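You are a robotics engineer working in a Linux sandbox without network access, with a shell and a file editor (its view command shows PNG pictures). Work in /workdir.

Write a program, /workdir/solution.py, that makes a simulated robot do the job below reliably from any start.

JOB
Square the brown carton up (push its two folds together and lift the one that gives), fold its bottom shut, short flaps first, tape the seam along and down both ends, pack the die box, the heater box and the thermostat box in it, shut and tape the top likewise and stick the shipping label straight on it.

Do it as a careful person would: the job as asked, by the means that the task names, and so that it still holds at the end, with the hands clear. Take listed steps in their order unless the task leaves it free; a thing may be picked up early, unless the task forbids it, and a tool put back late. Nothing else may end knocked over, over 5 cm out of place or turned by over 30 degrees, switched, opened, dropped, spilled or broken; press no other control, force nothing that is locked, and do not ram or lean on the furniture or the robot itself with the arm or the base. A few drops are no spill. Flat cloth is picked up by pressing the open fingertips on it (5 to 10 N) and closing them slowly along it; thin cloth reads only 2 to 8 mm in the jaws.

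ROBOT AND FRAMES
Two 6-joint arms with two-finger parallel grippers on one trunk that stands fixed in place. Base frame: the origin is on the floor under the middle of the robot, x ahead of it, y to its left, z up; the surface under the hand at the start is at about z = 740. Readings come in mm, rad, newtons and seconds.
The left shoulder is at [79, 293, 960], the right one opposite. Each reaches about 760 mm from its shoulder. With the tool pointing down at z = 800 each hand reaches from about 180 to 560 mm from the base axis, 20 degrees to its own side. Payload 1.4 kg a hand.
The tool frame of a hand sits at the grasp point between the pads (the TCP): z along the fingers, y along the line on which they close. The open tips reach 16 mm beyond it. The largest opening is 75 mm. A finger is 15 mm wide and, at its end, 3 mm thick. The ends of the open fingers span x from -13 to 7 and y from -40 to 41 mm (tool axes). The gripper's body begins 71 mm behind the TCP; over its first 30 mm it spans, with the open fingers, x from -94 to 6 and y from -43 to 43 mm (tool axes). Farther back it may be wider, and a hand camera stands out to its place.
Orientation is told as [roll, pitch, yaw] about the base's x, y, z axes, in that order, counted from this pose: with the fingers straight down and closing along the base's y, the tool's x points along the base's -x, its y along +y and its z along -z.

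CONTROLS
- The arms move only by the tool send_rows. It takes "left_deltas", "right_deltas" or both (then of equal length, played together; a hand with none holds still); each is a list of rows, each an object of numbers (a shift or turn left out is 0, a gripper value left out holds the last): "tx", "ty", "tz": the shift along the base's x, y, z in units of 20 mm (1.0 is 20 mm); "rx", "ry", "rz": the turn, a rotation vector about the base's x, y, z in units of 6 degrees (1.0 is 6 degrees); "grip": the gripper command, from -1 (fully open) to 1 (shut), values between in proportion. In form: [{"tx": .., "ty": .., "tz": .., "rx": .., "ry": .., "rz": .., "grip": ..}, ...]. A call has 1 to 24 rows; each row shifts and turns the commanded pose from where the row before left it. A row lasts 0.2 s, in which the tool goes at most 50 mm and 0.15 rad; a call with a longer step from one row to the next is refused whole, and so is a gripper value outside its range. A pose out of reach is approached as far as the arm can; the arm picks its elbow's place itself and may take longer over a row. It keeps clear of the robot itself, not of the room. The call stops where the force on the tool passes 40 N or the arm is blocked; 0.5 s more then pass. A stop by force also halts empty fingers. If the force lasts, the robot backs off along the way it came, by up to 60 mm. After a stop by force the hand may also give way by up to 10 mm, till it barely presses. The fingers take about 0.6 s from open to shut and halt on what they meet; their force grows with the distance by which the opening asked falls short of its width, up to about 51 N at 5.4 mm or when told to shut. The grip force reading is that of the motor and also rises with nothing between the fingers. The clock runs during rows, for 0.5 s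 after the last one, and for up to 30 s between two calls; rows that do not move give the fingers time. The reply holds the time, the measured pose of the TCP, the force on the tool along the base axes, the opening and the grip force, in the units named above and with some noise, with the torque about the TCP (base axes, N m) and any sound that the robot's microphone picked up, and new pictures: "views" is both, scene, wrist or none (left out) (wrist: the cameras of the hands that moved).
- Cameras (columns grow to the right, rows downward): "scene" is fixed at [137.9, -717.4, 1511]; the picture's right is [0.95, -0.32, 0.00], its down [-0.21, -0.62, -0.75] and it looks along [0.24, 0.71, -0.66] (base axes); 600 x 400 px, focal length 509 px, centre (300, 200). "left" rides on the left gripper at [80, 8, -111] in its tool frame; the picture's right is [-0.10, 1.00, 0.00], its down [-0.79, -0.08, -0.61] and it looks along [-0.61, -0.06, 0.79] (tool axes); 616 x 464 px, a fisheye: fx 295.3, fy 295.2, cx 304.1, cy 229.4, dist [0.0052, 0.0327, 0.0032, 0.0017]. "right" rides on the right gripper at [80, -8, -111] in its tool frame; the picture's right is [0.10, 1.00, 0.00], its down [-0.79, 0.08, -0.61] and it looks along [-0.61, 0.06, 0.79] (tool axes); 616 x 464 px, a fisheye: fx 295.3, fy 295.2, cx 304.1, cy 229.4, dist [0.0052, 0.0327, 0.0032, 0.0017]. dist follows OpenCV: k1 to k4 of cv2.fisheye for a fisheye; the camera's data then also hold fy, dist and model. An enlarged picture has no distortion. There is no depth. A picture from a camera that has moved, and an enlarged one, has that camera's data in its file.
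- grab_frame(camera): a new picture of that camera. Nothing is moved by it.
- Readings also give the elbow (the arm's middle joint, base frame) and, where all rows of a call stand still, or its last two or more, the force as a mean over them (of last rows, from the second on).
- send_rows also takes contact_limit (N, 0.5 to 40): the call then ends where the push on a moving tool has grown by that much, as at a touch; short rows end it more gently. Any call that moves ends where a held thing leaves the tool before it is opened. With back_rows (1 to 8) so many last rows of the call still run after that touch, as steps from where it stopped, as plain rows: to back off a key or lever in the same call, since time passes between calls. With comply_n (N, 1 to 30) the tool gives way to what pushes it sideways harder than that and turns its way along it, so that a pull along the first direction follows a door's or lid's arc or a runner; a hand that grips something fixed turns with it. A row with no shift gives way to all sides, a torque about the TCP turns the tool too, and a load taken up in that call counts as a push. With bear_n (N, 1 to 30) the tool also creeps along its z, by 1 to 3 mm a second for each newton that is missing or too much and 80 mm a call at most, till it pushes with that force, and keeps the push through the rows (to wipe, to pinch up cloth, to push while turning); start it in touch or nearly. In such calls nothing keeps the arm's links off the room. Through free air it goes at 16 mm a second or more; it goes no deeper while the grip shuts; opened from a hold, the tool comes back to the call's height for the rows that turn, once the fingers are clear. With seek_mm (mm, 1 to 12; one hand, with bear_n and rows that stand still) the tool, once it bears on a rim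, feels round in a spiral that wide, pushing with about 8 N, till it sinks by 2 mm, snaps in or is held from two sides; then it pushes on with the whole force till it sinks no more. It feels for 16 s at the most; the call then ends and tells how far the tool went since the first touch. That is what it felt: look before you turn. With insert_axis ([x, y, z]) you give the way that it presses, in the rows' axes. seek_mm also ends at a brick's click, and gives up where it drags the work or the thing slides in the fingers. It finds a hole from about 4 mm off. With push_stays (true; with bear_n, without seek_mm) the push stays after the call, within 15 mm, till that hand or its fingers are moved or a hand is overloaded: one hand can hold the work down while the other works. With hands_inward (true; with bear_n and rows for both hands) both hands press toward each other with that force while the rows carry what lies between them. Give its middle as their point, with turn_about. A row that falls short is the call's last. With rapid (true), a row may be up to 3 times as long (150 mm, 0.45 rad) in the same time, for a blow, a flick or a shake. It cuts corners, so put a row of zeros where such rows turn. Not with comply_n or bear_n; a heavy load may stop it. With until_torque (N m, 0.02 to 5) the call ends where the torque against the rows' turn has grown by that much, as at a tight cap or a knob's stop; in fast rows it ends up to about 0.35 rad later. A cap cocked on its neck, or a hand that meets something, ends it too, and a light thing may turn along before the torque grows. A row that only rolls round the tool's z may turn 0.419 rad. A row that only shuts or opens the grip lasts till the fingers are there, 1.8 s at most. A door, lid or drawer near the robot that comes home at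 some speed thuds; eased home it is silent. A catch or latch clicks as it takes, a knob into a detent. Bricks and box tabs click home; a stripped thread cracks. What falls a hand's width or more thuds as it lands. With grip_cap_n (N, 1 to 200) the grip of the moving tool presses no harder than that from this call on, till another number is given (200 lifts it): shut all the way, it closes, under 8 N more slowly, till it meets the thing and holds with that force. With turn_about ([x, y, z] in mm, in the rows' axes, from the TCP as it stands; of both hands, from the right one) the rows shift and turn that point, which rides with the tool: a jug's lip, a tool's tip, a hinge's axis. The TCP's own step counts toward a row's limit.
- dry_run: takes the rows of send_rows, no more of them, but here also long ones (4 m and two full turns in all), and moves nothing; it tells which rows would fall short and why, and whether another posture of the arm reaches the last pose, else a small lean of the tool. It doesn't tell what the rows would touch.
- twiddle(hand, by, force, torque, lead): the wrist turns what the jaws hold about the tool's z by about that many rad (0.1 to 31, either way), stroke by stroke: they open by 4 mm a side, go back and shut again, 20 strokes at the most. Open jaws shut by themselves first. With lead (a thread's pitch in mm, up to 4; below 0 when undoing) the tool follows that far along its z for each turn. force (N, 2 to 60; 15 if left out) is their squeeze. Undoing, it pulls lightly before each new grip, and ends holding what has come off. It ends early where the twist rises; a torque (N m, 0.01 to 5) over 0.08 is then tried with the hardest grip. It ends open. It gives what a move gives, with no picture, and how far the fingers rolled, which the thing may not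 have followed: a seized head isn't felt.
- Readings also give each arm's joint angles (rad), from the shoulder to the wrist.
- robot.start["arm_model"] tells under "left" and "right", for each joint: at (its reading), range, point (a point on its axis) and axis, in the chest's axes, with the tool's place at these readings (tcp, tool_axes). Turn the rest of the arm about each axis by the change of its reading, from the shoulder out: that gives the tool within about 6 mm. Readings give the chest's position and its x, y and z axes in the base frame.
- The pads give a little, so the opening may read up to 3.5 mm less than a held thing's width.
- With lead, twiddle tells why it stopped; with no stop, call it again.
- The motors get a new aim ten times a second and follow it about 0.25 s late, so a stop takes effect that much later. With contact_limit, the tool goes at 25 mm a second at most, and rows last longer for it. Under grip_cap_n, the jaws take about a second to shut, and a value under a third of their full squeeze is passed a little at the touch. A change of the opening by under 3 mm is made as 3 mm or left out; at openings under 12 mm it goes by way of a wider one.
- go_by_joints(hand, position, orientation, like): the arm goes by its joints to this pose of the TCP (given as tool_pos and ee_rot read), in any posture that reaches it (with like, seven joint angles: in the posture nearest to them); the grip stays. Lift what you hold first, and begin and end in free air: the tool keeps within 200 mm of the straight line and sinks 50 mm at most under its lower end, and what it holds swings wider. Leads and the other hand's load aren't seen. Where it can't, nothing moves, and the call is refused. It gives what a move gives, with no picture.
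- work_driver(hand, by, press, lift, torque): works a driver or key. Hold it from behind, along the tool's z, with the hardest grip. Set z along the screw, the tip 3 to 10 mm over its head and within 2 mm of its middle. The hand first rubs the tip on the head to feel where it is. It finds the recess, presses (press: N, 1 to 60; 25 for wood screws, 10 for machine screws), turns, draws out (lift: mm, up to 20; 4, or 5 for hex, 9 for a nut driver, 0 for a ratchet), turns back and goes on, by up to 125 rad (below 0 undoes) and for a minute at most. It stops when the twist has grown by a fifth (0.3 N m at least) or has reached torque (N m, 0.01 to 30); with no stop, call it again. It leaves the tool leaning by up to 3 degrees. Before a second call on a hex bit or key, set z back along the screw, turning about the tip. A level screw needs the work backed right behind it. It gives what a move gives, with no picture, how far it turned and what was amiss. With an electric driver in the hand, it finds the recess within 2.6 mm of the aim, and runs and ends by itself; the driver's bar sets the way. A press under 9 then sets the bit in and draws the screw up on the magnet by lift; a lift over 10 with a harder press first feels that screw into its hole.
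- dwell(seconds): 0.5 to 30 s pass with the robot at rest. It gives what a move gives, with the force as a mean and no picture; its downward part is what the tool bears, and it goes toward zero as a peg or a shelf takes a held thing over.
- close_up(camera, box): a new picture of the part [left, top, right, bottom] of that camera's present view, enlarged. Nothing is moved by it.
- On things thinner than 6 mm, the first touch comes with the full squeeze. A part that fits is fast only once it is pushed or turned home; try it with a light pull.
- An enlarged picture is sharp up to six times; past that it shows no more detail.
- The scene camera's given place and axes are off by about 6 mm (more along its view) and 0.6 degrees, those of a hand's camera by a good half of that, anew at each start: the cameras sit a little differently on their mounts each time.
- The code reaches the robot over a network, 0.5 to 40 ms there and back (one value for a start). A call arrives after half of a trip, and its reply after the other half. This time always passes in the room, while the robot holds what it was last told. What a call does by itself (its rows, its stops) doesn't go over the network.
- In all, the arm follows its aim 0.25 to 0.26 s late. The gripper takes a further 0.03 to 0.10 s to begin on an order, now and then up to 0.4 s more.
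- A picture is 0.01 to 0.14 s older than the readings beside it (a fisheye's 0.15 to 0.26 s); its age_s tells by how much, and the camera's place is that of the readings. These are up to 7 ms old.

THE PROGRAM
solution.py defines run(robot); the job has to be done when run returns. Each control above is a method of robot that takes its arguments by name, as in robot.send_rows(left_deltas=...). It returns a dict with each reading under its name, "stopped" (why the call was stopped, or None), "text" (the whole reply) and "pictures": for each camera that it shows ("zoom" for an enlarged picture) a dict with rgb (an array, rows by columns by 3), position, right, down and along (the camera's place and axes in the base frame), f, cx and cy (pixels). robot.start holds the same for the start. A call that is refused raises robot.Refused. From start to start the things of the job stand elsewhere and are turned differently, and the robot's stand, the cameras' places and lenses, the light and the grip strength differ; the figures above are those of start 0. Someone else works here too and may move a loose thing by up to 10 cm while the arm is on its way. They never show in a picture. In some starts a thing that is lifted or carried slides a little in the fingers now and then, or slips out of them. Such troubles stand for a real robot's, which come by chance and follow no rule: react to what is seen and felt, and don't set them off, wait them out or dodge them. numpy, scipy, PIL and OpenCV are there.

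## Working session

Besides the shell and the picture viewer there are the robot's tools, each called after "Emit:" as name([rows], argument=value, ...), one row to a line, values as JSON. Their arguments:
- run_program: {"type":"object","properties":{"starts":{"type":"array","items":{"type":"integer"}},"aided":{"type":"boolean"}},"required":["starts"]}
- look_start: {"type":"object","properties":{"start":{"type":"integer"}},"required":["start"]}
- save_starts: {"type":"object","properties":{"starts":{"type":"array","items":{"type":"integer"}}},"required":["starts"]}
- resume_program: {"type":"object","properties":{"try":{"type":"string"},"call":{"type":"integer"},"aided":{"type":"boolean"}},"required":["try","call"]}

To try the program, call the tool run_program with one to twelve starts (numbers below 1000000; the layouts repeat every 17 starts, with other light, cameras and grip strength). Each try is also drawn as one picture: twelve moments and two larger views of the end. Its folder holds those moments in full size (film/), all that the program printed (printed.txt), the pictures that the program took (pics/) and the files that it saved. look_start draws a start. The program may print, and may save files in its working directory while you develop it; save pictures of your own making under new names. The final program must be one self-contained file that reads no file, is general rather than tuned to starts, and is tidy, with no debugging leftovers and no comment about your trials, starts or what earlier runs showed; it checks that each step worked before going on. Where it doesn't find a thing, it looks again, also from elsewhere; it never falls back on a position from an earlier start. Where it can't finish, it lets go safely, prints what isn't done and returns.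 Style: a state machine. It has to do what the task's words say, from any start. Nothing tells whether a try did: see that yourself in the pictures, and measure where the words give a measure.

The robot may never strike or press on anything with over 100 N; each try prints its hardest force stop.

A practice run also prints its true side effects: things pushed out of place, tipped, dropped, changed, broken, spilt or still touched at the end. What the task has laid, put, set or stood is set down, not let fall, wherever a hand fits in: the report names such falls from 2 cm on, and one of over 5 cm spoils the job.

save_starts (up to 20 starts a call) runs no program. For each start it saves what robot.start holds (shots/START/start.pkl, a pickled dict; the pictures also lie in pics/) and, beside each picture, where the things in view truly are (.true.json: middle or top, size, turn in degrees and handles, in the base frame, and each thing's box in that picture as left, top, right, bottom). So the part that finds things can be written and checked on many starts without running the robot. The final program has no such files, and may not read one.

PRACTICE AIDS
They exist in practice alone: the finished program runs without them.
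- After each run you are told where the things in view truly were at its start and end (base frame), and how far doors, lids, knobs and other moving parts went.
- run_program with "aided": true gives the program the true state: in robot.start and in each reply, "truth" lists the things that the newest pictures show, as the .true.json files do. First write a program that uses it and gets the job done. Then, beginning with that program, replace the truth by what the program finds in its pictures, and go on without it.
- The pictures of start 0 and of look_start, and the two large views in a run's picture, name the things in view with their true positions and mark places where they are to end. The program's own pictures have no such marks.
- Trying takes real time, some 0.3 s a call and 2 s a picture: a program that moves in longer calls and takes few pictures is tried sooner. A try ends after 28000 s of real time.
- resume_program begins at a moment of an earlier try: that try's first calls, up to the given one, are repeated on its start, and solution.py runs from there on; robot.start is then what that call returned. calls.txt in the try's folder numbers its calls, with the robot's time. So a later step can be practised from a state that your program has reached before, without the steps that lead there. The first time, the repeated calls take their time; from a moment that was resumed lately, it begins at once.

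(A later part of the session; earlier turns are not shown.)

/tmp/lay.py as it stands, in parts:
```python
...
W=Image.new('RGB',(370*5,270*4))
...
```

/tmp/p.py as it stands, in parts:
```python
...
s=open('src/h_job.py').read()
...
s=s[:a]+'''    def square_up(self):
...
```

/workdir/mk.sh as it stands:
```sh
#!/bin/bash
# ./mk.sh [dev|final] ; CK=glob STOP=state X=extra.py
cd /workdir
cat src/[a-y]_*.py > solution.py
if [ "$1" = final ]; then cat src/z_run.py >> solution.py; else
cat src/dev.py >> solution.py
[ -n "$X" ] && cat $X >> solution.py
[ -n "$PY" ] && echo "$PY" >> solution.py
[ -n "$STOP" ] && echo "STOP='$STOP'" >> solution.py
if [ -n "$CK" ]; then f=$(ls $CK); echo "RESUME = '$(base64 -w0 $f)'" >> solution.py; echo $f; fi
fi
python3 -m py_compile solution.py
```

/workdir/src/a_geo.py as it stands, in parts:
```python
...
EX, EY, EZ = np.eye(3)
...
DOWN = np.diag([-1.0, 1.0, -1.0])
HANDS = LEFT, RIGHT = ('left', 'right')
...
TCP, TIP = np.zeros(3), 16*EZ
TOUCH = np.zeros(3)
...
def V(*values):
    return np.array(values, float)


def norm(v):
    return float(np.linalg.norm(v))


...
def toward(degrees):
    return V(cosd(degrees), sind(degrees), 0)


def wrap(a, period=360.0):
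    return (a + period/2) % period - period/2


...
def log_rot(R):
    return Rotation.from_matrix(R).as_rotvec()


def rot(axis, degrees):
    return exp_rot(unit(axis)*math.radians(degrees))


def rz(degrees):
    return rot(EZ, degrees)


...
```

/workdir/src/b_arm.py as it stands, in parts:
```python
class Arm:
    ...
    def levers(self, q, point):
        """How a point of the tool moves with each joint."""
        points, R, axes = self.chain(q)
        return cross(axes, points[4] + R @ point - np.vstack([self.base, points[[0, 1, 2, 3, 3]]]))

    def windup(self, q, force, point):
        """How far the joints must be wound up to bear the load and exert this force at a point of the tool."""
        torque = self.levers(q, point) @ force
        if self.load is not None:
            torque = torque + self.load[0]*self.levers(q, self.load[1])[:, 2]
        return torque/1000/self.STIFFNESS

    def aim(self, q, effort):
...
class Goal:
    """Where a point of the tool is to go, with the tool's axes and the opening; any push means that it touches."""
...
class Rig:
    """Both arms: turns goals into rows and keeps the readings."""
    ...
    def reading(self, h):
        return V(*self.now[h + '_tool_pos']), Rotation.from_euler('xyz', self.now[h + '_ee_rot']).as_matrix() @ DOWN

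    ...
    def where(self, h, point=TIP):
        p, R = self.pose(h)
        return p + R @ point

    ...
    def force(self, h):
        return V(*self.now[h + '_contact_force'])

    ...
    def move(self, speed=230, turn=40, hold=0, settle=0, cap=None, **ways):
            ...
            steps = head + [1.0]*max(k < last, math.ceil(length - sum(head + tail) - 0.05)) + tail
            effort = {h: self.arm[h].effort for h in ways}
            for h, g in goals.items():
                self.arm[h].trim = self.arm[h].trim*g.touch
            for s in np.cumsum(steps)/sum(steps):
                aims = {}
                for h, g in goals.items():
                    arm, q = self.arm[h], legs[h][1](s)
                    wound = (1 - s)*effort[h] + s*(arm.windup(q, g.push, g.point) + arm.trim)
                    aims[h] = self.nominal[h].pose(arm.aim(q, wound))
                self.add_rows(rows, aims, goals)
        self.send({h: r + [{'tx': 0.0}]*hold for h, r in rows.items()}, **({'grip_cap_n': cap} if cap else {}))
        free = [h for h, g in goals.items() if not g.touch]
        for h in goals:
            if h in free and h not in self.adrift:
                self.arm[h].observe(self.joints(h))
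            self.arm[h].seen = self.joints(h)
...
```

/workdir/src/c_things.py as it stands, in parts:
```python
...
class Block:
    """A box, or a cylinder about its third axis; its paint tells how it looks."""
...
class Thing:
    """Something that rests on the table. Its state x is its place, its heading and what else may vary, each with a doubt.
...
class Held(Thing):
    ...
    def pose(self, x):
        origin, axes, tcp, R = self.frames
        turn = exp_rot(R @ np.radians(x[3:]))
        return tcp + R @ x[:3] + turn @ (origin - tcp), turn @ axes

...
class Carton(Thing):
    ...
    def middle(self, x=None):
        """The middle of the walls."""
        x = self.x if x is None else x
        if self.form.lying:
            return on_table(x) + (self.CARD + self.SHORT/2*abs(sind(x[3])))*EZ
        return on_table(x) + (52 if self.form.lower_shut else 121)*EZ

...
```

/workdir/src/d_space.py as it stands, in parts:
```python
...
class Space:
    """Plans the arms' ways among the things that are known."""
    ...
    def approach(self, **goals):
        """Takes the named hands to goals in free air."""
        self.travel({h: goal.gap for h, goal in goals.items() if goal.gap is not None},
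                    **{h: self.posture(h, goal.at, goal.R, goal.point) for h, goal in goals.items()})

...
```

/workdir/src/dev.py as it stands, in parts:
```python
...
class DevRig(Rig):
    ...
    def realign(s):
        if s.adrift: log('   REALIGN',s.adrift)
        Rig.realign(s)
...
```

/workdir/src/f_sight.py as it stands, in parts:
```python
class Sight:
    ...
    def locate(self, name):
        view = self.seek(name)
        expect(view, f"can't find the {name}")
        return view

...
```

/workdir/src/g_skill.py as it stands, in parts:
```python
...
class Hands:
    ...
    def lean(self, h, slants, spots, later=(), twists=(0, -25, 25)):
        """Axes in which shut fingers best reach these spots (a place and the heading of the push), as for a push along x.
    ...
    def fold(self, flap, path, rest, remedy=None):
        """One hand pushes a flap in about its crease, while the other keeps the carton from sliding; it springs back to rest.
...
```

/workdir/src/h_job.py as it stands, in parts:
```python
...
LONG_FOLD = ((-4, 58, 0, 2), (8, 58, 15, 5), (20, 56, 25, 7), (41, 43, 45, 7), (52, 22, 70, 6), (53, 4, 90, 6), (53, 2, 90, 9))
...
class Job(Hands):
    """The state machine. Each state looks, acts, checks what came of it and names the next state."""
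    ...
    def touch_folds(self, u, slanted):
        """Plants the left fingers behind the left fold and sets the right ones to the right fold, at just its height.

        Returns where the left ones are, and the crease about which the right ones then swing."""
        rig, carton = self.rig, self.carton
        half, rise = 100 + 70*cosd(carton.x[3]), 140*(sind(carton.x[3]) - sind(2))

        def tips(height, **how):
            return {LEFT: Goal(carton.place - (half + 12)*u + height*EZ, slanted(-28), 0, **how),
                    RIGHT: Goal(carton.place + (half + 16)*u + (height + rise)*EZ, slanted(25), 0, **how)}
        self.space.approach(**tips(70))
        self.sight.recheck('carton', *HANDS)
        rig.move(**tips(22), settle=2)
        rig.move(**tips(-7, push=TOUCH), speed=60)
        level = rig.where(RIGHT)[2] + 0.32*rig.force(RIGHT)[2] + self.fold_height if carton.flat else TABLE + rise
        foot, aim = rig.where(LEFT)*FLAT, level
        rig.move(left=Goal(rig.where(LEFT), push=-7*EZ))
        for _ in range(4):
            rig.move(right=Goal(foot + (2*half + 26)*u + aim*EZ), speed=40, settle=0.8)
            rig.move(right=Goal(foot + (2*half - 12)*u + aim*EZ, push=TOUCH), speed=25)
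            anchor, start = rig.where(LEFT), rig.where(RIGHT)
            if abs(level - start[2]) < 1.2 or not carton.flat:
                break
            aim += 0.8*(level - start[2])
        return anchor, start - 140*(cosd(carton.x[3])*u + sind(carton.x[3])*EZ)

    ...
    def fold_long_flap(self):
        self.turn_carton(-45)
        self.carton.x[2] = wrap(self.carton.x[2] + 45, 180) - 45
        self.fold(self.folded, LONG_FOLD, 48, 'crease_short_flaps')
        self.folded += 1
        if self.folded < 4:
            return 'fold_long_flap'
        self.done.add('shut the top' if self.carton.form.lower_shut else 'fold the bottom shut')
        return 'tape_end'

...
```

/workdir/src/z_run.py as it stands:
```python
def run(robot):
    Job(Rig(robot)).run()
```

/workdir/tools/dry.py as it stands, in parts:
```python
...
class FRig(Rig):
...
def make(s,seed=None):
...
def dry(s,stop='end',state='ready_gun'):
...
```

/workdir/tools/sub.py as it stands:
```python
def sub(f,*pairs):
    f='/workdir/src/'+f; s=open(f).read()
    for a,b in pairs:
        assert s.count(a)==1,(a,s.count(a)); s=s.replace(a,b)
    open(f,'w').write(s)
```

```bash
cd /workdir && cat > tools/t_wind.py <<'EOF'
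exec(open('/workdir/tools/dry.py').read().rsplit("if __name__",1)[0])
mv=FRig.move; W={}
def move(s,**kw):
    mv(s,**kw)
    for h in HANDS:
        a=s.arm[h]
        if np.abs(a.effort).max()>1e-3 and kw.get(h):
            p,R=a.pose(a.q); p2,R2=a.pose(a.q+a.effort); f=[f for f in traceback.extract_stack()[:-1] if f.name not in('go','both','swing')][-1]
            k=(STATE,f.name,f.lineno,h[0]); v=(round(norm(p2-p)),round(np.degrees(norm(log_rot(R2@R.T))),1),np.degrees(a.effort).round(1))
            if v[0]>W.get(k,(35,))[0]: W[k]=v
FRig.move=move
J=make(int(sys.argv[1])); STATE='ready_gun'; J.rig.worst=J.rig.near=99
while STATE!='end': STATE=getattr(J,STATE)()
for k,v in W.items(): print(*k,*v)
EOF
python3 tools/t_wind.py 1
```

```text
square_up clamp 84 l 47 7.2 [ 0.   2.4  1.4  3.4  0.2 -0.2]
square_up clamp 85 l 59 9.6 [ 3.1  2.   0.7 -0.2 -7.7  1.8]
square_up clamp 85 r 38 8.5 [ 2.1  0.   0.   0.1 -8.2  1.9]
square_up clamp 92 l 61 12.3 [ 1.9 -0.8 -1.6 -7.  -6.6  2. ]
square_up clamp 92 r 38 8.7 [ 2.   0.1  0.2  1.  -8.2  2. ]
square_up lift_fold 285 r 70 16.0 [  3.9   0.5   0.8   3.5 -15.    3.6]
square_up lift_fold 285 l 39 7.9 [ 2.9  1.1 -0.5 -6.2 -5.6  1.9]
square_up lift_fold 289 l 42 8.6 [ 2.9  0.8 -0.6 -6.2 -6.1  2. ]
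square_up lift_fold 289 r 68 15.5 [  3.9   0.6   0.9   3.4 -14.4   3.5]
fold_long_flap clamp 92 l 66 12.7 [-0.2 -1.3 -2.1 -9.2  0.5  1.5]
fold_long_flap clamp 92 r 40 9.1 [ 1.6 -0.2  0.7  5.4 -5.5  1.6]
fold_long_flap fold 208 r 45 9.2 [ 0.   2.3  2.1  4.6  1.7 -0.8]
fold_long_flap fold 206 l 55 10.5 [ 2.   1.9  1.6  5.3 -3.8  1. ]
fold_long_flap fold 208 l 78 14.0 [ 0.   3.4  2.5  8.   2.1 -0.4]
tape_end tape_end 387 l 54 9.8 [ 0.   2.7  2.   5.1 -0.3 -0. ]
tape_end press 44 l 87 15.9 [ 0.   4.5  3.2  8.2 -0.5 -0. ]
tape_end press 47 l 87 15.9 [ 0.   4.5  3.2  8.2 -0.5 -0. ]
tape_end press 44 r 39 10.8 [ 1.3 -0.5  0.   3.6 -7.1  5.7]
tape_end press 47 r 39 10.8 [ 1.3 -0.5  0.   3.6 -7.1  5.7]
tape_end tape_end 396 l 66 11.3 [-0.1  4.4  2.7  4.2 -0.2 -0. ]
tape_end tape_end 396 r 38 9.9 [ 1.3 -0.9 -0.3  2.5 -7.1  5.5]
tape_end tape_end 400 l 87 15.9 [ 0.   4.5  3.2  8.2 -0.5 -0. ]
tape_end tape_end 402 r 60 13.1 [ 0.2  2.   2.2  8.  -1.   2.2]
tape_end tape_end 404 r 52 11.4 [ 0.3  1.6  1.9  7.  -1.3  2.1]
tape_end clamp 87 l 52 10.7 [-0.2 -0.6 -1.6 -7.8  0.7  1.3]
tape_end clamp 87 r 40 9.1 [ 1.6  0.2  0.9  5.5 -4.9  1.4]
tape_end clamp 92 l 61 11.7 [ 1.3 -1.2 -1.7 -7.6 -4.   1.6]
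tape_end clamp 92 r 56 11.3 [ 0.5 -0.9 -1.9 -8.1 -3.   1.6]
tip_over clamp 87 l 47 9.6 [-0.2 -0.3 -1.4 -7.7  0.9  1.2]
tip_over clamp 87 r 39 9.3 [ 1.6  0.2  1.   5.4 -4.7  1.4]
tip_over clamp 92 l 41 8.5 [ 0.5 -0.3 -1.3 -7.  -1.3  1.2]
pack clamp 87 l 36 7.2 [ 1.5 -0.4 -0.9 -4.3 -4.1  1.3]
pack clamp 92 l 38 7.6 [ 2.1  0.2  0.5  3.2 -5.3  1.3]
pack clamp 92 r 45 9.1 [ 0.2 -0.6 -1.6 -7.1 -1.1  1.2]
fold_short_flap clamp 87 l 38 7.6 [ 2.1  0.3  0.5  3.2 -5.3  1.3]
fold_short_flap clamp 87 r 39 8.1 [ 0.2 -0.6 -1.5 -6.3 -1.3  1.3]
fold_short_flap clamp 92 l 48 9.4 [ 1.5 -1.  -1.3 -5.5 -4.8  1.6]
peel_label clamp 87 l 51 10.1 [-0.2 -0.6 -1.7 -7.7  0.9  1.2]
peel_label clamp 87 r 40 9.3 [ 1.6  0.5  1.1  5.6 -4.4  1.4]
peel_label clamp 92 l 59 11.4 [ 0.5 -1.2 -1.9 -8.3 -2.   1.5]
peel_label clamp 92 r 36 8.2 [ 1.7 -0.3  0.4  3.4 -6.3  1.6]
```

```bash
cd /workdir && cat > /tmp/x_block.py <<'EOF'
def run(robot):
    global ROBOT; ROBOT=robot
    rig=Rig(robot); space=Space(rig); space.things['c']=Thing([Block((420,0,4),(240,340,8))])
    h=LEFT; arm=rig.arm[h]
    for pitch,roll,steps in ((62,0,1),(45,0,1),(25,0,1),(62,0,3),(10,45,1)):
        R=rz(-30)@rot(EX,-roll)@rot(EY,-pitch)@DOWN; at=V(470 if pitch>20 else 400,0,749)
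        try:
            space.approach(left=Goal(at+50*EZ,R,0)); rig.move(left=Goal(at+10*EZ),settle=2); rig.move(left=Goal(at,push=TOUCH),speed=40)
            p,_=arm.pose(arm.q); c=norm(arm.pose(arm.q+arm.windup(arm.q,-EZ,TIP))[0]-p); o=f'pitch {pitch} roll {roll} c={c:.1f}:'
            for mm in range(24,130,6*steps):
                sent=rig.sent[h]
                rig.move(left=Goal(push=-mm/c*EZ))
                p,Rm=rig.reading(h); o+=f' {norm(rig.sent[h][0]-p):.0f}/{np.degrees(norm(log_rot(Rm@rig.sent[h][1].T))):.0f}/{norm(rig.force(h)):.0f}'
        except Trouble as e: o+=f' STOP at {mm} {str(e)[26:90]}'
        print(o)
        rig.move(left=[Goal(rig.where(h),push=TOUCH),Goal(rig.where(h)+70*EZ)]); rig.realign()
EOF
X=/tmp/x_block.py ./mk.sh; grep -B3 "blocked (hand" runs/076*/log.txt | cut -c1-220 | head -5
```

```text
(no output)
```

Emit:
run_program(starts=[12], aided=true)

```text
start 12: the program crashed; ended at 26 s after 25 calls; force stops 0; side effects: none; picture: runs/081_start12/film.png
truly, at the start (base frame, mm): brown carton middle [390.0, -30.0, 742.0], turned -90.0 degrees; die box middle [497.0, 123.0, 760.0], turned -1.0 degrees; brown carton inside top [345.0, -30.0, 813.0], turned -90.0 degrees; heater box middle [336.0, 335.0, 758.0], turned 151.0 degrees; thermostat box middle [305.0, 233.0, 759.0], turned 179.0 degrees; shipping label middle [510.0, 245.0, 815.0], turned -90.0 degrees; brown carton left bottom flap middle [308.0, 0.0, 748.0], turned to 0.0 degrees (shut 90.0, open 0.0); brown carton front bottom flap middle [304.0, -30.0, 742.0], turned to 0.0 degrees (shut 90.0, open 0.0); brown carton left wall middle [390.0, 0.0, 748.0], turned to 2.0 degrees (shut 90.0, open 0.0); brown carton back bottom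 flap middle [304.0, -170.0, 751.0], turned to 0.0 degrees (shut 90.0, open 0.0); label feeder middle [536.0, 245.0, 777.0], turned -90.0 degrees; brown carton right bottom flap middle [308.0, -200.0, 744.0], turned to -0.0 degrees (shut 90.0, open 0.0); brown carton back wall middle [390.0, -170.0, 751.0], turned to 178.0 degrees (shut 90.0, open 0.0); brown carton left top flap middle [472.0, 0.0, 748.0], turned to 0.0 degrees (shut 90.0, open 0.0); brown carton front top flap middle [476.0, -30.0, 742.0], turned to 0.0 degrees (shut 90.0, open 0.0); brown carton right wall middle [390.0, -200.0, 744.0], turned to 2.0 degrees (shut 90.0, open 0.0)
truly, at the end (base frame, mm): brown carton middle [390.0, -31.0, 742.0], turned -90.0 degrees; die box middle [497.0, 123.0, 760.0], turned -1.0 degrees; brown carton inside top [346.0, -30.0, 813.0], turned -90.0 degrees; heater box middle [336.0, 335.0, 758.0], turned 151.0 degrees; thermostat box middle [305.0, 233.0, 759.0], turned 179.0 degrees; shipping label middle [510.0, 245.0, 815.0], turned -90.0 degrees; brown carton left top flap middle [473.0, -1.0, 748.0], turned to 0.0 degrees (shut 90.0, open 0.0); brown carton front top flap middle [477.0, -31.0, 742.0], turned to 0.0 degrees (shut 90.0, open 0.0); brown carton left wall middle [391.0, 0.0, 748.0], turned to 2.0 degrees (shut 90.0, open 0.0); brown carton left bottom flap middle [308.0, 0.0, 748.0], turned to 0.0 degrees (shut 90.0, open 0.0); brown carton front bottom flap middle [304.0, -30.0, 742.0], turned to 0.0 degrees (shut 90.0, open 0.0); brown carton back top flap middle [477.0, -171.0, 751.0], turned to 0.0 degrees (shut 90.0, open 0.0); brown carton back wall middle [390.0, -170.0, 751.0], turned to 178.0 degrees (shut 90.0, open 0.0); brown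 carton right top flap middle [473.0, -201.0, 744.0], turned to -0.0 degrees (shut 90.0, open 0.0); brown carton right wall middle [390.0, -201.0, 744.0], turned to 2.0 degrees (shut 90.0, open 0.0); brown carton back bottom flap middle [304.0, -170.0, 751.0], turned to 0.0 degrees (shut 90.0, open 0.0)
truly, parts that move: brown carton left bottom flap turns from 90 (shut) to 0 (open) degrees: 0 at the start, 0 to 0 on the way, 0 at the end; brown carton front bottom flap turns from 90 (shut) to 0 (open) degrees: 0 at the start, 0 to 0 on the way, 0 at the end; brown carton left wall turns from 90 (shut) to 0 (open) degrees: 2 at the start, 2 to 2 on the way, 2 at the end; brown carton back bottom flap turns from 90 (shut) to 0 (open) degrees: 0 at the start, 0 to 0 on the way, 0 at the end; brown carton right bottom flap turns from 90 (shut) to 0 (open) degrees: -0 at the start, -0 to -0 on the way, -0 at the end; brown carton back wall turns from 90 (shut) to 0 (open) degrees: 178 at the start, 178 to 178 on the way, 178 at the end; brown carton left top flap turns from 90 (shut) to 0 (open) degrees: 0 at the start, 0 to 0 on the way, 0 at the end; brown carton front top flap turns from 90 (shut) to 0 (open) degrees: 0 at the start, 0 to 0 on the way, 0 at the end
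pitch 62 roll 0 c=9.7: 41/5/20 46/6/23 51/7/21 57/8/22 62/9/22 67/10/20 73/11/23 78/11/24 84/12/25 89/13/26 95/14/28 101/15/28 106/16/28 111/17/28 116/18/30 120/19/29 124/19/29 128/20/30
Traceback (most recent call last):
  File "solution.py", line 2231, in run
    rig.move(left=[Goal(rig.where(h),push=TOUCH),Goal(rig.where(h)+70*EZ)]); rig.realign()
    ~~~~~~~~^^^^^^^^^^^^^^^^^^^^^^^^^^^^^^^^^^^^^^^^^^^^^^^^^^^^^^^^^^^^^^^
  File "solution.py", line 363, in move
    self.send({h: r + [{'tx': 0.0}]*hold for h, r in rows.items()}, **({'grip_cap_n': cap} if cap else {}))
    ~~~~~~~~~^^^^^^^^^^^^^^^^^^^^^^^^^^^^^^^^^^^^^^^^^^^^^^^^^^^^^^^^^^^^^^^^^^^^^^^^^^^^^^^^^^^^^^^^^^^^^^
  File "solution.py", line 398, in send
    raise Trouble(f"the {' and '.join(rows)} hand was stopped: {reply['stopped'] or 'out of reach'}")
<run_path>.Trouble: the left hand was stopped: out of reach
```

```bash
cd /workdir && ls runs/080_start2/ck_*tape_end* && cat > /tmp/x_block.py <<'EOF'
class Stop(Exception): pass
mv0=DevRig.move
def show(rig,h):
    p,Rm=rig.reading(h); return f' {norm(rig.sent[h][0]-p):.0f}/{np.degrees(norm(log_rot(Rm@rig.sent[h][1].T))):.0f}/{norm(rig.force(h)):.0f}'
def probe(job):
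    rig,carton=job.rig,job.carton
    job.sight.locate('carton'); a=wrap(carton.x[2]+90,180)-90; mid=carton.middle()+18*EZ
    for mode,follow in (('slow',0.6),('one',0.6),('one',1.0),('hold',0.6)):
        R={}
        for h,side in job.SIDES.items():
            f=side-90+follow*(a+90); R[h]=rz(f)@job.lean(h,(32,40,48,22),[(mid+z*EZ-120*toward(a+side),f) for z in (0,90)])
        def g(out,force=None,z=0): return {h:Goal(mid+z*EZ-(104+out)*toward(a+side),R[h],0,None if force is None else force*toward(a+side)) for h,side in job.SIDES.items()}
        o=f'{mode} {follow}:'
        job.space.approach(**g(26,None,90)); rig.move(**g(20),settle=3); rig.move(**g(-2,0),speed=40)
        try:
            for F in {'slow':(2,3,4,5,6,7,8,9,10),'one':(4,7,10),'hold':(4,5,6,7,8)}[mode]:
                rig.move(**g(0,F),speed=40,hold=5*(mode=='hold')); o+=f' F{F}'+show(rig,LEFT)
        except Trouble as e: o+=f' STOP at {F} {str(e)[36:100]}'
        print(o); rig.move(**g(0,0)); rig.move(**g(20,0),speed=60); rig.move(**g(26,None,90)); rig.realign()
    return 'end'
Job.tape_end=probe
def patch(job): job.troubled=False
EOF
X=/tmp/x_block.py CK="$(ls runs/080_start2/ck_*tape_end* | sed -n 4p)" ./mk.sh
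```

```text
runs/080_start2/ck_0178_tape_end.pkl
runs/080_start2/ck_0234_tape_end.pkl
runs/080_start2/ck_0536_tape_end.pkl
runs/080_start2/ck_0592_tape_end.pkl
runs/080_start2/ck_0598_tape_end.pkl
runs/080_start2/ck_0609_tape_end.pkl
runs/080_start2/ck_0592_tape_end.pkl
```

Emit:
resume_program(try="080_start2", call=592, aided=true)

```text
start 2: the program ran to its end; ended at 1023 s after 55 calls; force stops 0; side effects: none; picture: runs/082_start2/film.png
truly, at the start (base frame, mm): brown carton middle [430.0, -14.0, 742.0], turned -98.0 degrees; die box middle [592.0, 103.0, 760.0], turned -47.0 degrees; brown carton inside top [386.0, -8.0, 813.0], turned -98.0 degrees; heater box middle [343.0, 170.0, 758.0], turned -16.0 degrees; thermostat box middle [296.0, 374.0, 759.0], turned -28.0 degrees; shipping label middle [463.0, 330.0, 815.0], turned -116.0 degrees; red tape gun middle [392.0, -423.0, 769.0], turned 6.0 degrees; label feeder middle [486.0, 319.0, 777.0], turned -116.0 degrees; brown carton left bottom flap middle [353.0, 26.0, 748.0], turned to 0.0 degrees (shut 90.0, open 0.0); brown carton left wall middle [434.0, 16.0, 748.0], turned to 2.0 degrees (shut 90.0, open 0.0); brown carton front bottom flap middle [345.0, -3.0, 742.0], turned to 0.0 degrees (shut 90.0, open 0.0); brown carton right bottom flap middle [326.0, -172.0, 744.0], turned to -0.0 degrees (shut 90.0, open 0.0); brown carton right wall middle [408.0, -183.0, 744.0], turned to 2.0 degrees (shut 90.0, open 0.0); brown carton back bottom flap middle [327.0, -142.0, 751.0], turned to 0.0 degrees (shut 90.0, open 0.0); brown carton left top flap middle [516.0, 5.0, 748.0], turned to 0.0 degrees (shut 90.0, open 0.0); brown carton back wall middle [412.0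, -153.0, 751.0], turned to 178.0 degrees (shut 90.0, open 0.0)
truly, at the end (base frame, mm): brown carton middle [354.0, -182.0, 792.0], turned 135.0 degrees; die box middle [404.0, -71.0, 767.0], turned 133.0 degrees; brown carton inside top [405.0, -132.0, 748.0], turned 135.0 degrees; heater box middle [367.0, -115.0, 765.0], turned -46.0 degrees; thermostat box middle [441.0, -183.0, 766.0], turned 134.0 degrees; shipping label middle [463.0, 330.0, 815.0], turned -116.0 degrees; brown carton left top flap middle [450.0, -179.0, 839.0], turned to 89.9 degrees (shut 90.0, open 0.0); brown carton right top flap middle [358.0, -84.0, 839.0], turned to 89.9 degrees (shut 90.0, open 0.0); brown carton left wall middle [476.0, -204.0, 792.0], turned to 89.2 degrees (shut 90.0, open 0.0); brown carton right wall middle [332.0, -59.0, 792.0], turned to 89.2 degrees (shut 90.0, open 0.0); brown carton front top flap middle [379.0, -157.0, 843.0], turned to 90.3 degrees (shut 90.0, open 0.0); brown carton back top flap middle [429.0, -105.0, 843.0], turned to 90.1 degrees (shut 90.0, open 0.0); brown carton left bottom flap middle [450.0, -179.0, 745.0], turned to 89.7 degrees (shut 90.0, open 0.0); brown carton back wall middle [454.0, -80.0, 792.0], turned to 90.8 degrees (shut 90.0, open 0.0); brown carton front bottom flap middle [379.0, -157.0, 742.0], turned to 90.0 degrees (shut 90.0, open 0.0); brown carton back bottom flap middle [429.0, -105.0, 742.0], turned to 90.0 degrees (shut 90.0, open 0.0)
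truly, parts that move: brown carton left bottom flap turns from 90 (shut) to 0 (open) degrees: 0 at the start, 0 to 140.1 on the way, 89.7 at the end; brown carton left wall turns from 90 (shut) to 0 (open) degrees: 2 at the start, 2 to 135 on the way, 89.2 at the end; brown carton front bottom flap turns from 90 (shut) to 0 (open) degrees: 0 at the start, 0 to 90.4 on the way, 90 at the end; brown carton right bottom flap turns from 90 (shut) to 0 (open) degrees: -0 at the start, -0 to 139.6 on the way, 89.7 at the end; brown carton right wall turns from 90 (shut) to 0 (open) degrees: 2 at the start, 2 to 135 on the way, 89.2 at the end; brown carton back bottom flap turns from 90 (shut) to 0 (open) degrees: 0 at the start, -0.1 to 90.4 on the way, 90 at the end; brown carton left top flap turns from 90 (shut) to 0 (open) degrees: 0 at the start, 0 to 138.4 on the way, 89.9 at the end; brown carton back wall turns from 90 (shut) to 0 (open) degrees: 178 at the start, 45 to 178 on the way, 90.8 at the end
slow 0.6: F2 23/5/1 F3 31/6/1 F4 39/8/2 F5 47/10/3 F6 56/11/3 F7 64/13/4 STOP at 8  stopped in row 2 (left hand): the arm was blocked (hand on some
one 0.6: F4 41/8/2 STOP at 7  stopped in row 2 (left hand): the arm was blocked (hand on some
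one 1.0: F4 38/8/2 F7 63/13/4 STOP at 10  stopped in row 2 (left hand): the arm was blocked (hand on some
hold 0.6: F4 42/9/2 F5 50/10/3 F6 58/12/4 STOP at 7  stopped in row 7 (left hand): the arm was blocked (hand on some
Not done: tape the top, stick the label on straight, put the tape gun back
calls 647 t 1023
```

```bash
cd /workdir && grep -h "fold:139[46]<fold_long" runs/080_start*/log.txt | grep -v "e\[0 0 0\]" | sed 's/<fold_long_flap:[0-9]*//' | awk -F'|' '{print $1 "|" $2}' | grep -v "l \[[0-9 -]*89[0-9]\]\|l \[[0-9 -]*8[23][0-9]\]" | cut -c1-100 | head -20; grep -h "press:.*| l" runs/080_start0/log.txt | cut -c1-110 | head -4; grep -h "tape_end:[0-9]* | l.*| r" runs/080_start0/log.txt | head -8 | cut -c1-150
```

```text
[166] t306 fold:1394 | l [441 -71 886] e[ -2.6 -0.8 -10.3] r1 F[ 6 1 -2] g0 
[167] t310 fold:1396 | l [443 -71 886] e[-0.9 -0.4 -9.9] r1 F[ 2 -1 0] g0 
[177] t322 fold:1394 | l [415 -94 953] e[-0.3 4.7 -2.2] r1 F[6 4 5] g0 
[178] t326 fold:1396 | l [ 407 -103 917] e[0.9 4.4 3.4] r1 F[-0 5 16] g0 
[542] t913 fold:1394 | l [419 -94 885] e[ 2.4 7.3 -0.7] r1 F[4 4 5] g0 
[543] t917 fold:1396 | l [ 409 -105 848] e[0.4 5.3 3.3] r1 F[-2 5 17] g0 
[167] t302 fold:1394 | l [440 -72 888] e[-3.6 0.1 -8 ] r1 F[ 7 1 -0] g0 
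[168] t306 fold:1396 | l [442 -71 888] e[-1.4 0.8 -7.9] r1 F[ 2 -0 1] g0 
[179] t319 fold:1394 | l [418 -94 957] e[1.1 6.4 2 ] r1 F[6 3 4] g0 
[180] t323 fold:1396 | l [ 407 -104 916] e[-1.2 4.7 2.1] r1 F[-0 2 13] g0 
[526] t891 fold:1394 | l [ 414 -102 885] e[ 1.4 6.8 -0.8] r1 F[6 2 5] g0 
[527] t895 fold:1396 | l [ 404 -112 846] e[-0.9 5.8 1.4] r1 F[ 0 2 15] g0 
[169] t306 fold:1394 | l [458 -71 889] e[-1.5 0.2 -6.5] r1 F[ 6 2 -1] g0 
[181] t324 fold:1394 | l [436 -92 955] e[ 2.3 7.4 -0.5] r1 F[6 3 4] g0 
[193] t340 fold:1394 | l [ 392 -108 931] e[-40.7 -9.8 -23.9] r9 F[ 2 -2 2] g0 
[194] t344 fold:1396 | l [ 402 -110 910] e[-22.3 -3.2 -3.6] r5 F[-3 3 17] g0 
[244] t443 fold:1394 | l [ 406 -105 933] e[-27.5 -2.9 -22.2] r6 F[2 0 2] g0 
[294] t545 fold:1394 | l [ 406 -103 932] e[-26.5 -3.3 -23.3] r6 F[ 6 -1 2] g0 
[295] t549 fold:1396 | l [ 406 -106 901] e[-17.7 2.9 -13.5] r5 F[-3 2 13] g0 
[175] t306 fold:1394 | l [431 -96 956] e[1 5.7 1.3] r1 F[7 3 4] g0 
[202] t362 press:1232<tape_end:1891 | l [349 -89 917] e[-1 -0.8 1.3] r1 F[-1 1 18] g69
[203] t363 press:1235<tape_end:1891 | l [349 -88 917] e[-1.5 -0.1 -0.2] r1 F[-2 3 15] g69
[278] t482 press:1232<tape_end:1891 | l [341 -77 916] e[-9.2 9.9 0.4] r3 F[-4 6 25] g70
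[279] t483 press:1235<tape_end:1891 | l [341 -77 917] e[-9.1 9.9 0.2] r3 F[-5 5 23] g70
[199] t358 tape_end:1887 | l [350 -88 965] e[-0.4 0.5 1 ] r0 F[-1 2 -1] g70 | r [ 490 -223 849] e[1 1.5 0.1] r0 F[ 2 1 -4] g22
[199] t358 tape_end:1887 | l [350 -88 965] e[-0.4 0.5 1 ] r0 F[-1 2 -1] g70 | r [ 490 -223 849] e[1 1.5 0.1] r0 F[ 2 1 -4] g22
[207] t368 tape_end:1898 | l [350 -90 918] e[-0.3 -1.5 0.7] r0 F[-4 4 14] g70 | r [ 469 -210 869] e[-4.7 -0.9 -0.2] r2 F[ 4 -4 -6] g22
[208] t370 tape_end:1898 | l [350 -89 918] e[ 0.2 -1.2 0.7] r0 F[-3 6 14] g70 | r [ 469 -209 892] e[-4.2 -0.3 -0.1] r1 F[ 1 -4 -7] g22
[209] t371 tape_end:1898 | l [350 -89 918] e[ 0.2 -1.2 0.7] r0 F[-3 5 15] g70 | r [ 471 -208 911] e[-2.8 1.1 0.3] r1 F[ 2 -4 -7] g22
[211] t374 tape_end:1902 | l [349 -89 917] e[-1.6 -0.3 -0.3] r1 F[-0 2 14] g70 | r [ 452 -194 935] e[ 0 -0.6 0.7] r0 F[-0 -0 -3] g22
[234] t417 clamp:1265<shift_carton:1333<tape_end:1869 | l [295 -35 956] e[ -1.2 0.8 -13.1] r2 F[0 0 0] g0 | r [ 489 -213 974] e[6.4 4.7 5 ] r2 F[ 3 -1
[238] t420 clamp:1267<shift_carton:1333<tape_end:1869 | l [300 -41 878] e[-0.5 -0.7 -0.7] r1 F[-1 -0 1] g0 | r [ 476 -213 878] e[-1.8 -0.1 -1.2] r0 F[
```

```bash
cd /workdir && sed -n '88,112p' runs/080_start2/log.txt | cut -c1-175; for s in 0 10 12; do grep -A14 "=== stand_up" runs/080_start$s/log.txt | head -18 | grep "LOCATE\|1280\|1275" | cut -c1-175; done
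```

```text
[77] pic#19 scene C[386,-44,742]y-87t0 lw=81
   LOCATE carton x=[387. -54. -87.  80.   0.   0.   0.   0.] err=[0.7 1.4 0.2]
=== stand_up call 77 t141
[78] t145 make_way:703<seek:1146<locate:1152<stand_up: | r [ 317 -187 1118] e[-2.5 -2.2 5.8] r1 F[-0 0 2] g0
[79] pic#20 scene C[386,-44,742]y-87t0 lw=81
   LOCATE carton x=[386. -54. -87.  80.   0.   0.   0.   0.] err=[0.1 1.  0.2]
[80] t148 clamp:1265<roll_carton:1356<stand_up:1819 | l [347 82 874] e[1.1 1.4 1 ] r1 F[ 3 -0 -0] g0
[81] t151 clamp:1265<roll_carton:1356<stand_up:1819 | r [ 357 -181 866] e[-2.9 -1.2 -6.8] r2 F[-0 0 1] g0
[82] pic#21 left C[386,-44,742]y-87t0 lw=81
[83] pic#22 right C[386,-44,742]y-87t0 lw=81
   RECHECK carton x=[386. -54. -87.  81.   0.   0.   0.   0.] err=[-0.2  1.5  0.4] m0.14 s0.60 n36
[85] t154 clamp:1267<roll_carton:1356<stand_up:1819 | r [ 365 -172 775] e[6.1 1 2.1] r1 F[-2 -0 0] g0
[86] t155 clamp:1267<roll_carton:1356<stand_up:1819 | r [ 357 -174 771] e[-1.9 -1 -1.6] r0 F[1 0 0] g0
[86] t155 clamp:1267<roll_carton:1356<stand_up:1819 | l [347 74 773] e[ 0.7 -0.5 0.1] r0 F[1 1 1] g0 | r [ 357 -174 771] e[-1.9 -1 -1.6] r0 F[1 0 0] g0
[87] t157 clamp:1275<roll_carton:1356<stand_up:1819 | l [350 55 774] e[2.2 0.6 0.7] r1 F[-0 4 -1] g0 | r [ 356 -154 772] e[-1.9 -0.7 -0.8] r0 F[-0 -4 0] g0
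[88] t160 clamp:1280<roll_carton:1356<stand_up:1819 | l [340 -26 912] e[-3.6 -2.1 -3.1] r1 F[ 1 4 -2] g0 | r [ 356 -229 918] e[1.7 3 2.9] r1 F[ 1 -1 -2] g0
[89] t162 clamp:1280<roll_carton:1356<stand_up:1819 | l [358 -46 912] e[ 4.5 -23 19.6] r6 F[0 1 1] g0 | r [ 356 -215 899] e[-8.3 16 6.6] r5 F[-1 -1 2] g0
TROUBLE the carton isn't between the fingers ['stand_up:1819', 'roll_carton:1356', 'clamp:1281', 'check:1264', 'expect:29']
=== stand_up call 89 t162
[90] t164 back_off:1499<recover:1576 | l [342 3 994] e[-0.1 -2.7 -1.8] r0 F[-0 -0 -3] g0 | r [ 332 -278 975] e[0.6 0.2 2.2] r1 F[ 1 -1 -1] g0
[91] t167 make_way:703<seek:1146<locate:1152<stand_up: | r [ 342 -320 1118] e[-1.5 0.6 5.2] r1 F[ 1 -0 2] g0
[92] pic#23 scene C[346,-152,861]y-62t90 lw=70
   LOCATE carton x=[ 418. -139.  -62.   71.    0.    0.    0.    0.] err=[0.7 1.9 0. ]
=== fold_short_flap call 92 t167
[93] pic#24 scene C[346,-152,861]y-62t90 lw=70
   LOCATE carton x=[ 348. -101.  -88.   82.    0.    0.    0.    0.] err=[-1.8  0.5 -0.1]
[105] t191 clamp:1275<roll_carton:1356<stand_up:1819 | l [316 7 774] e[ 4.9 -0.6 0.7] r1 F[0 4 0] g0 | r [ 320 -202 774] e[ 1.5 -1.8 0.8] r1 F[ 1 -4 -1] g0
[106] t194 clamp:1280<roll_carton:1356<stand_up:1819 | l [326 -22 913] e[-4.7 0.5 -2.7] r1 F[-1 6 -3] g0 | r [ 341 -230 916] e[3.3 0.7 0.1] r1 F[ 1 -5 -1] g0
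[107] t196 clamp:1280<roll_carton:1356<stand_up:1819 | l [336 -22 893] e[-3.8 1 1 ] r1 F[-2 6 3] g0 | r [ 348 -229 895] e[-0.1 0.9 2.8] r1 F[-0 -6 4] g0
   LOCATE carton x=[ 389. -100.  -88.   80.    0.    0.    0.    0.] err=[-1.3 -2.9 -0.2]
[91] t167 clamp:1275<roll_carton:1356<stand_up:1819 | l [353 9 774] e[ 0.1 -0.6 1 ] r1 F[ 1 3 -1] g0 | r [ 360 -197 775] e[0.5 1 1.7] r1 F[ 2 -3 -2] g0
[92] t171 clamp:1280<roll_carton:1356<stand_up:1819 | l [328 -23 910] e[-3.2 -0.6 -5.7] r1 F[-0 5 -2] g0 | r [ 339 -228 919] e[1.9 2.7 3.2] r1 F[ 0 -4 -2] g0
[93] t172 clamp:1280<roll_carton:1356<stand_up:1819 | l [339 -24 896] e[-1.5 -2 3.9] r0 F[-1 6 3] g0 | r [ 350 -229 891] e[ 2.4 1.2 -0.8] r1 F[ 1 -6 2] g0
   LOCATE carton x=[386. -76. -90.  79.   0.   0.   0.   0.] err=[-2.2 -4.6 -0.4]
[100] t180 clamp:1275<roll_carton:1356<stand_up:1819 | l [357 37 773] e[3.4 0.9 0.4] r1 F[-0 4 -0] g0 | r [ 349 -173 772] e[-3.3 -0.8 -0.9] r1 F[ 0 -3 0] g0
[101] t184 clamp:1280<roll_carton:1356<stand_up:1819 | l [343 -20 911] e[-6.8 0.3 -4.8] r2 F[-2 6 -3] g0 | r [ 354 -227 920] e[5.3 1.5 4.2] r1 F[ 0 -4 -2] g0
[102] t185 clamp:1280<roll_carton:1356<stand_up:1819 | l [357 -20 894] e[-2.4 0.6 2.1] r1 F[-1 5 3] g0 | r [ 359 -228 892] e[0.5 1.2 0.1] r0 F[ 0 -6 1] g0
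```

```bash
cd /workdir && python3 - <<'EOF'
exec(open('tools/sub.py').read())
sub('b_arm.py',
('''        """How far the joints must be wound up to bear the load and exert this force at a point of the tool."""
''','''        """How far the joints must be wound up to bear the load and exert this force at a point of the tool.

        It is kept short of the lag at which the robot takes the arm to be blocked."""
'''),
("""        return torque/1000/self.STIFFNESS
""","""        wound = torque/1000/self.STIFFNESS + self.trim
        return wound/max(1, norm(wound @ self.levers(q, TCP))/max(48, 6.8*norm(force)))
"""),
("s*(arm.windup(q, g.push, g.point) + arm.trim)","s*arm.windup(q, g.push, g.point)"))
sub('g_skill.py',
("""        rig, carton = self.rig, self.carton
        crease, inward = carton.crease(flap)
""","""        rig, carton = self.rig, self.carton
        if carton.form.flaps[flap]:
            carton.forms = []
            return
        crease, inward = carton.crease(flap)
"""))
sub('h_job.py',("self.fold(self.folded, LONG_FOLD, 48, 'crease_short_flaps')","self.fold(self.folded, LONG_FOLD, 48, 'crease_short_flaps' if self.tries > 1 else None)"))
EOF
PY="MAXT=4" ./mk.sh
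```

```text
(no output)
```

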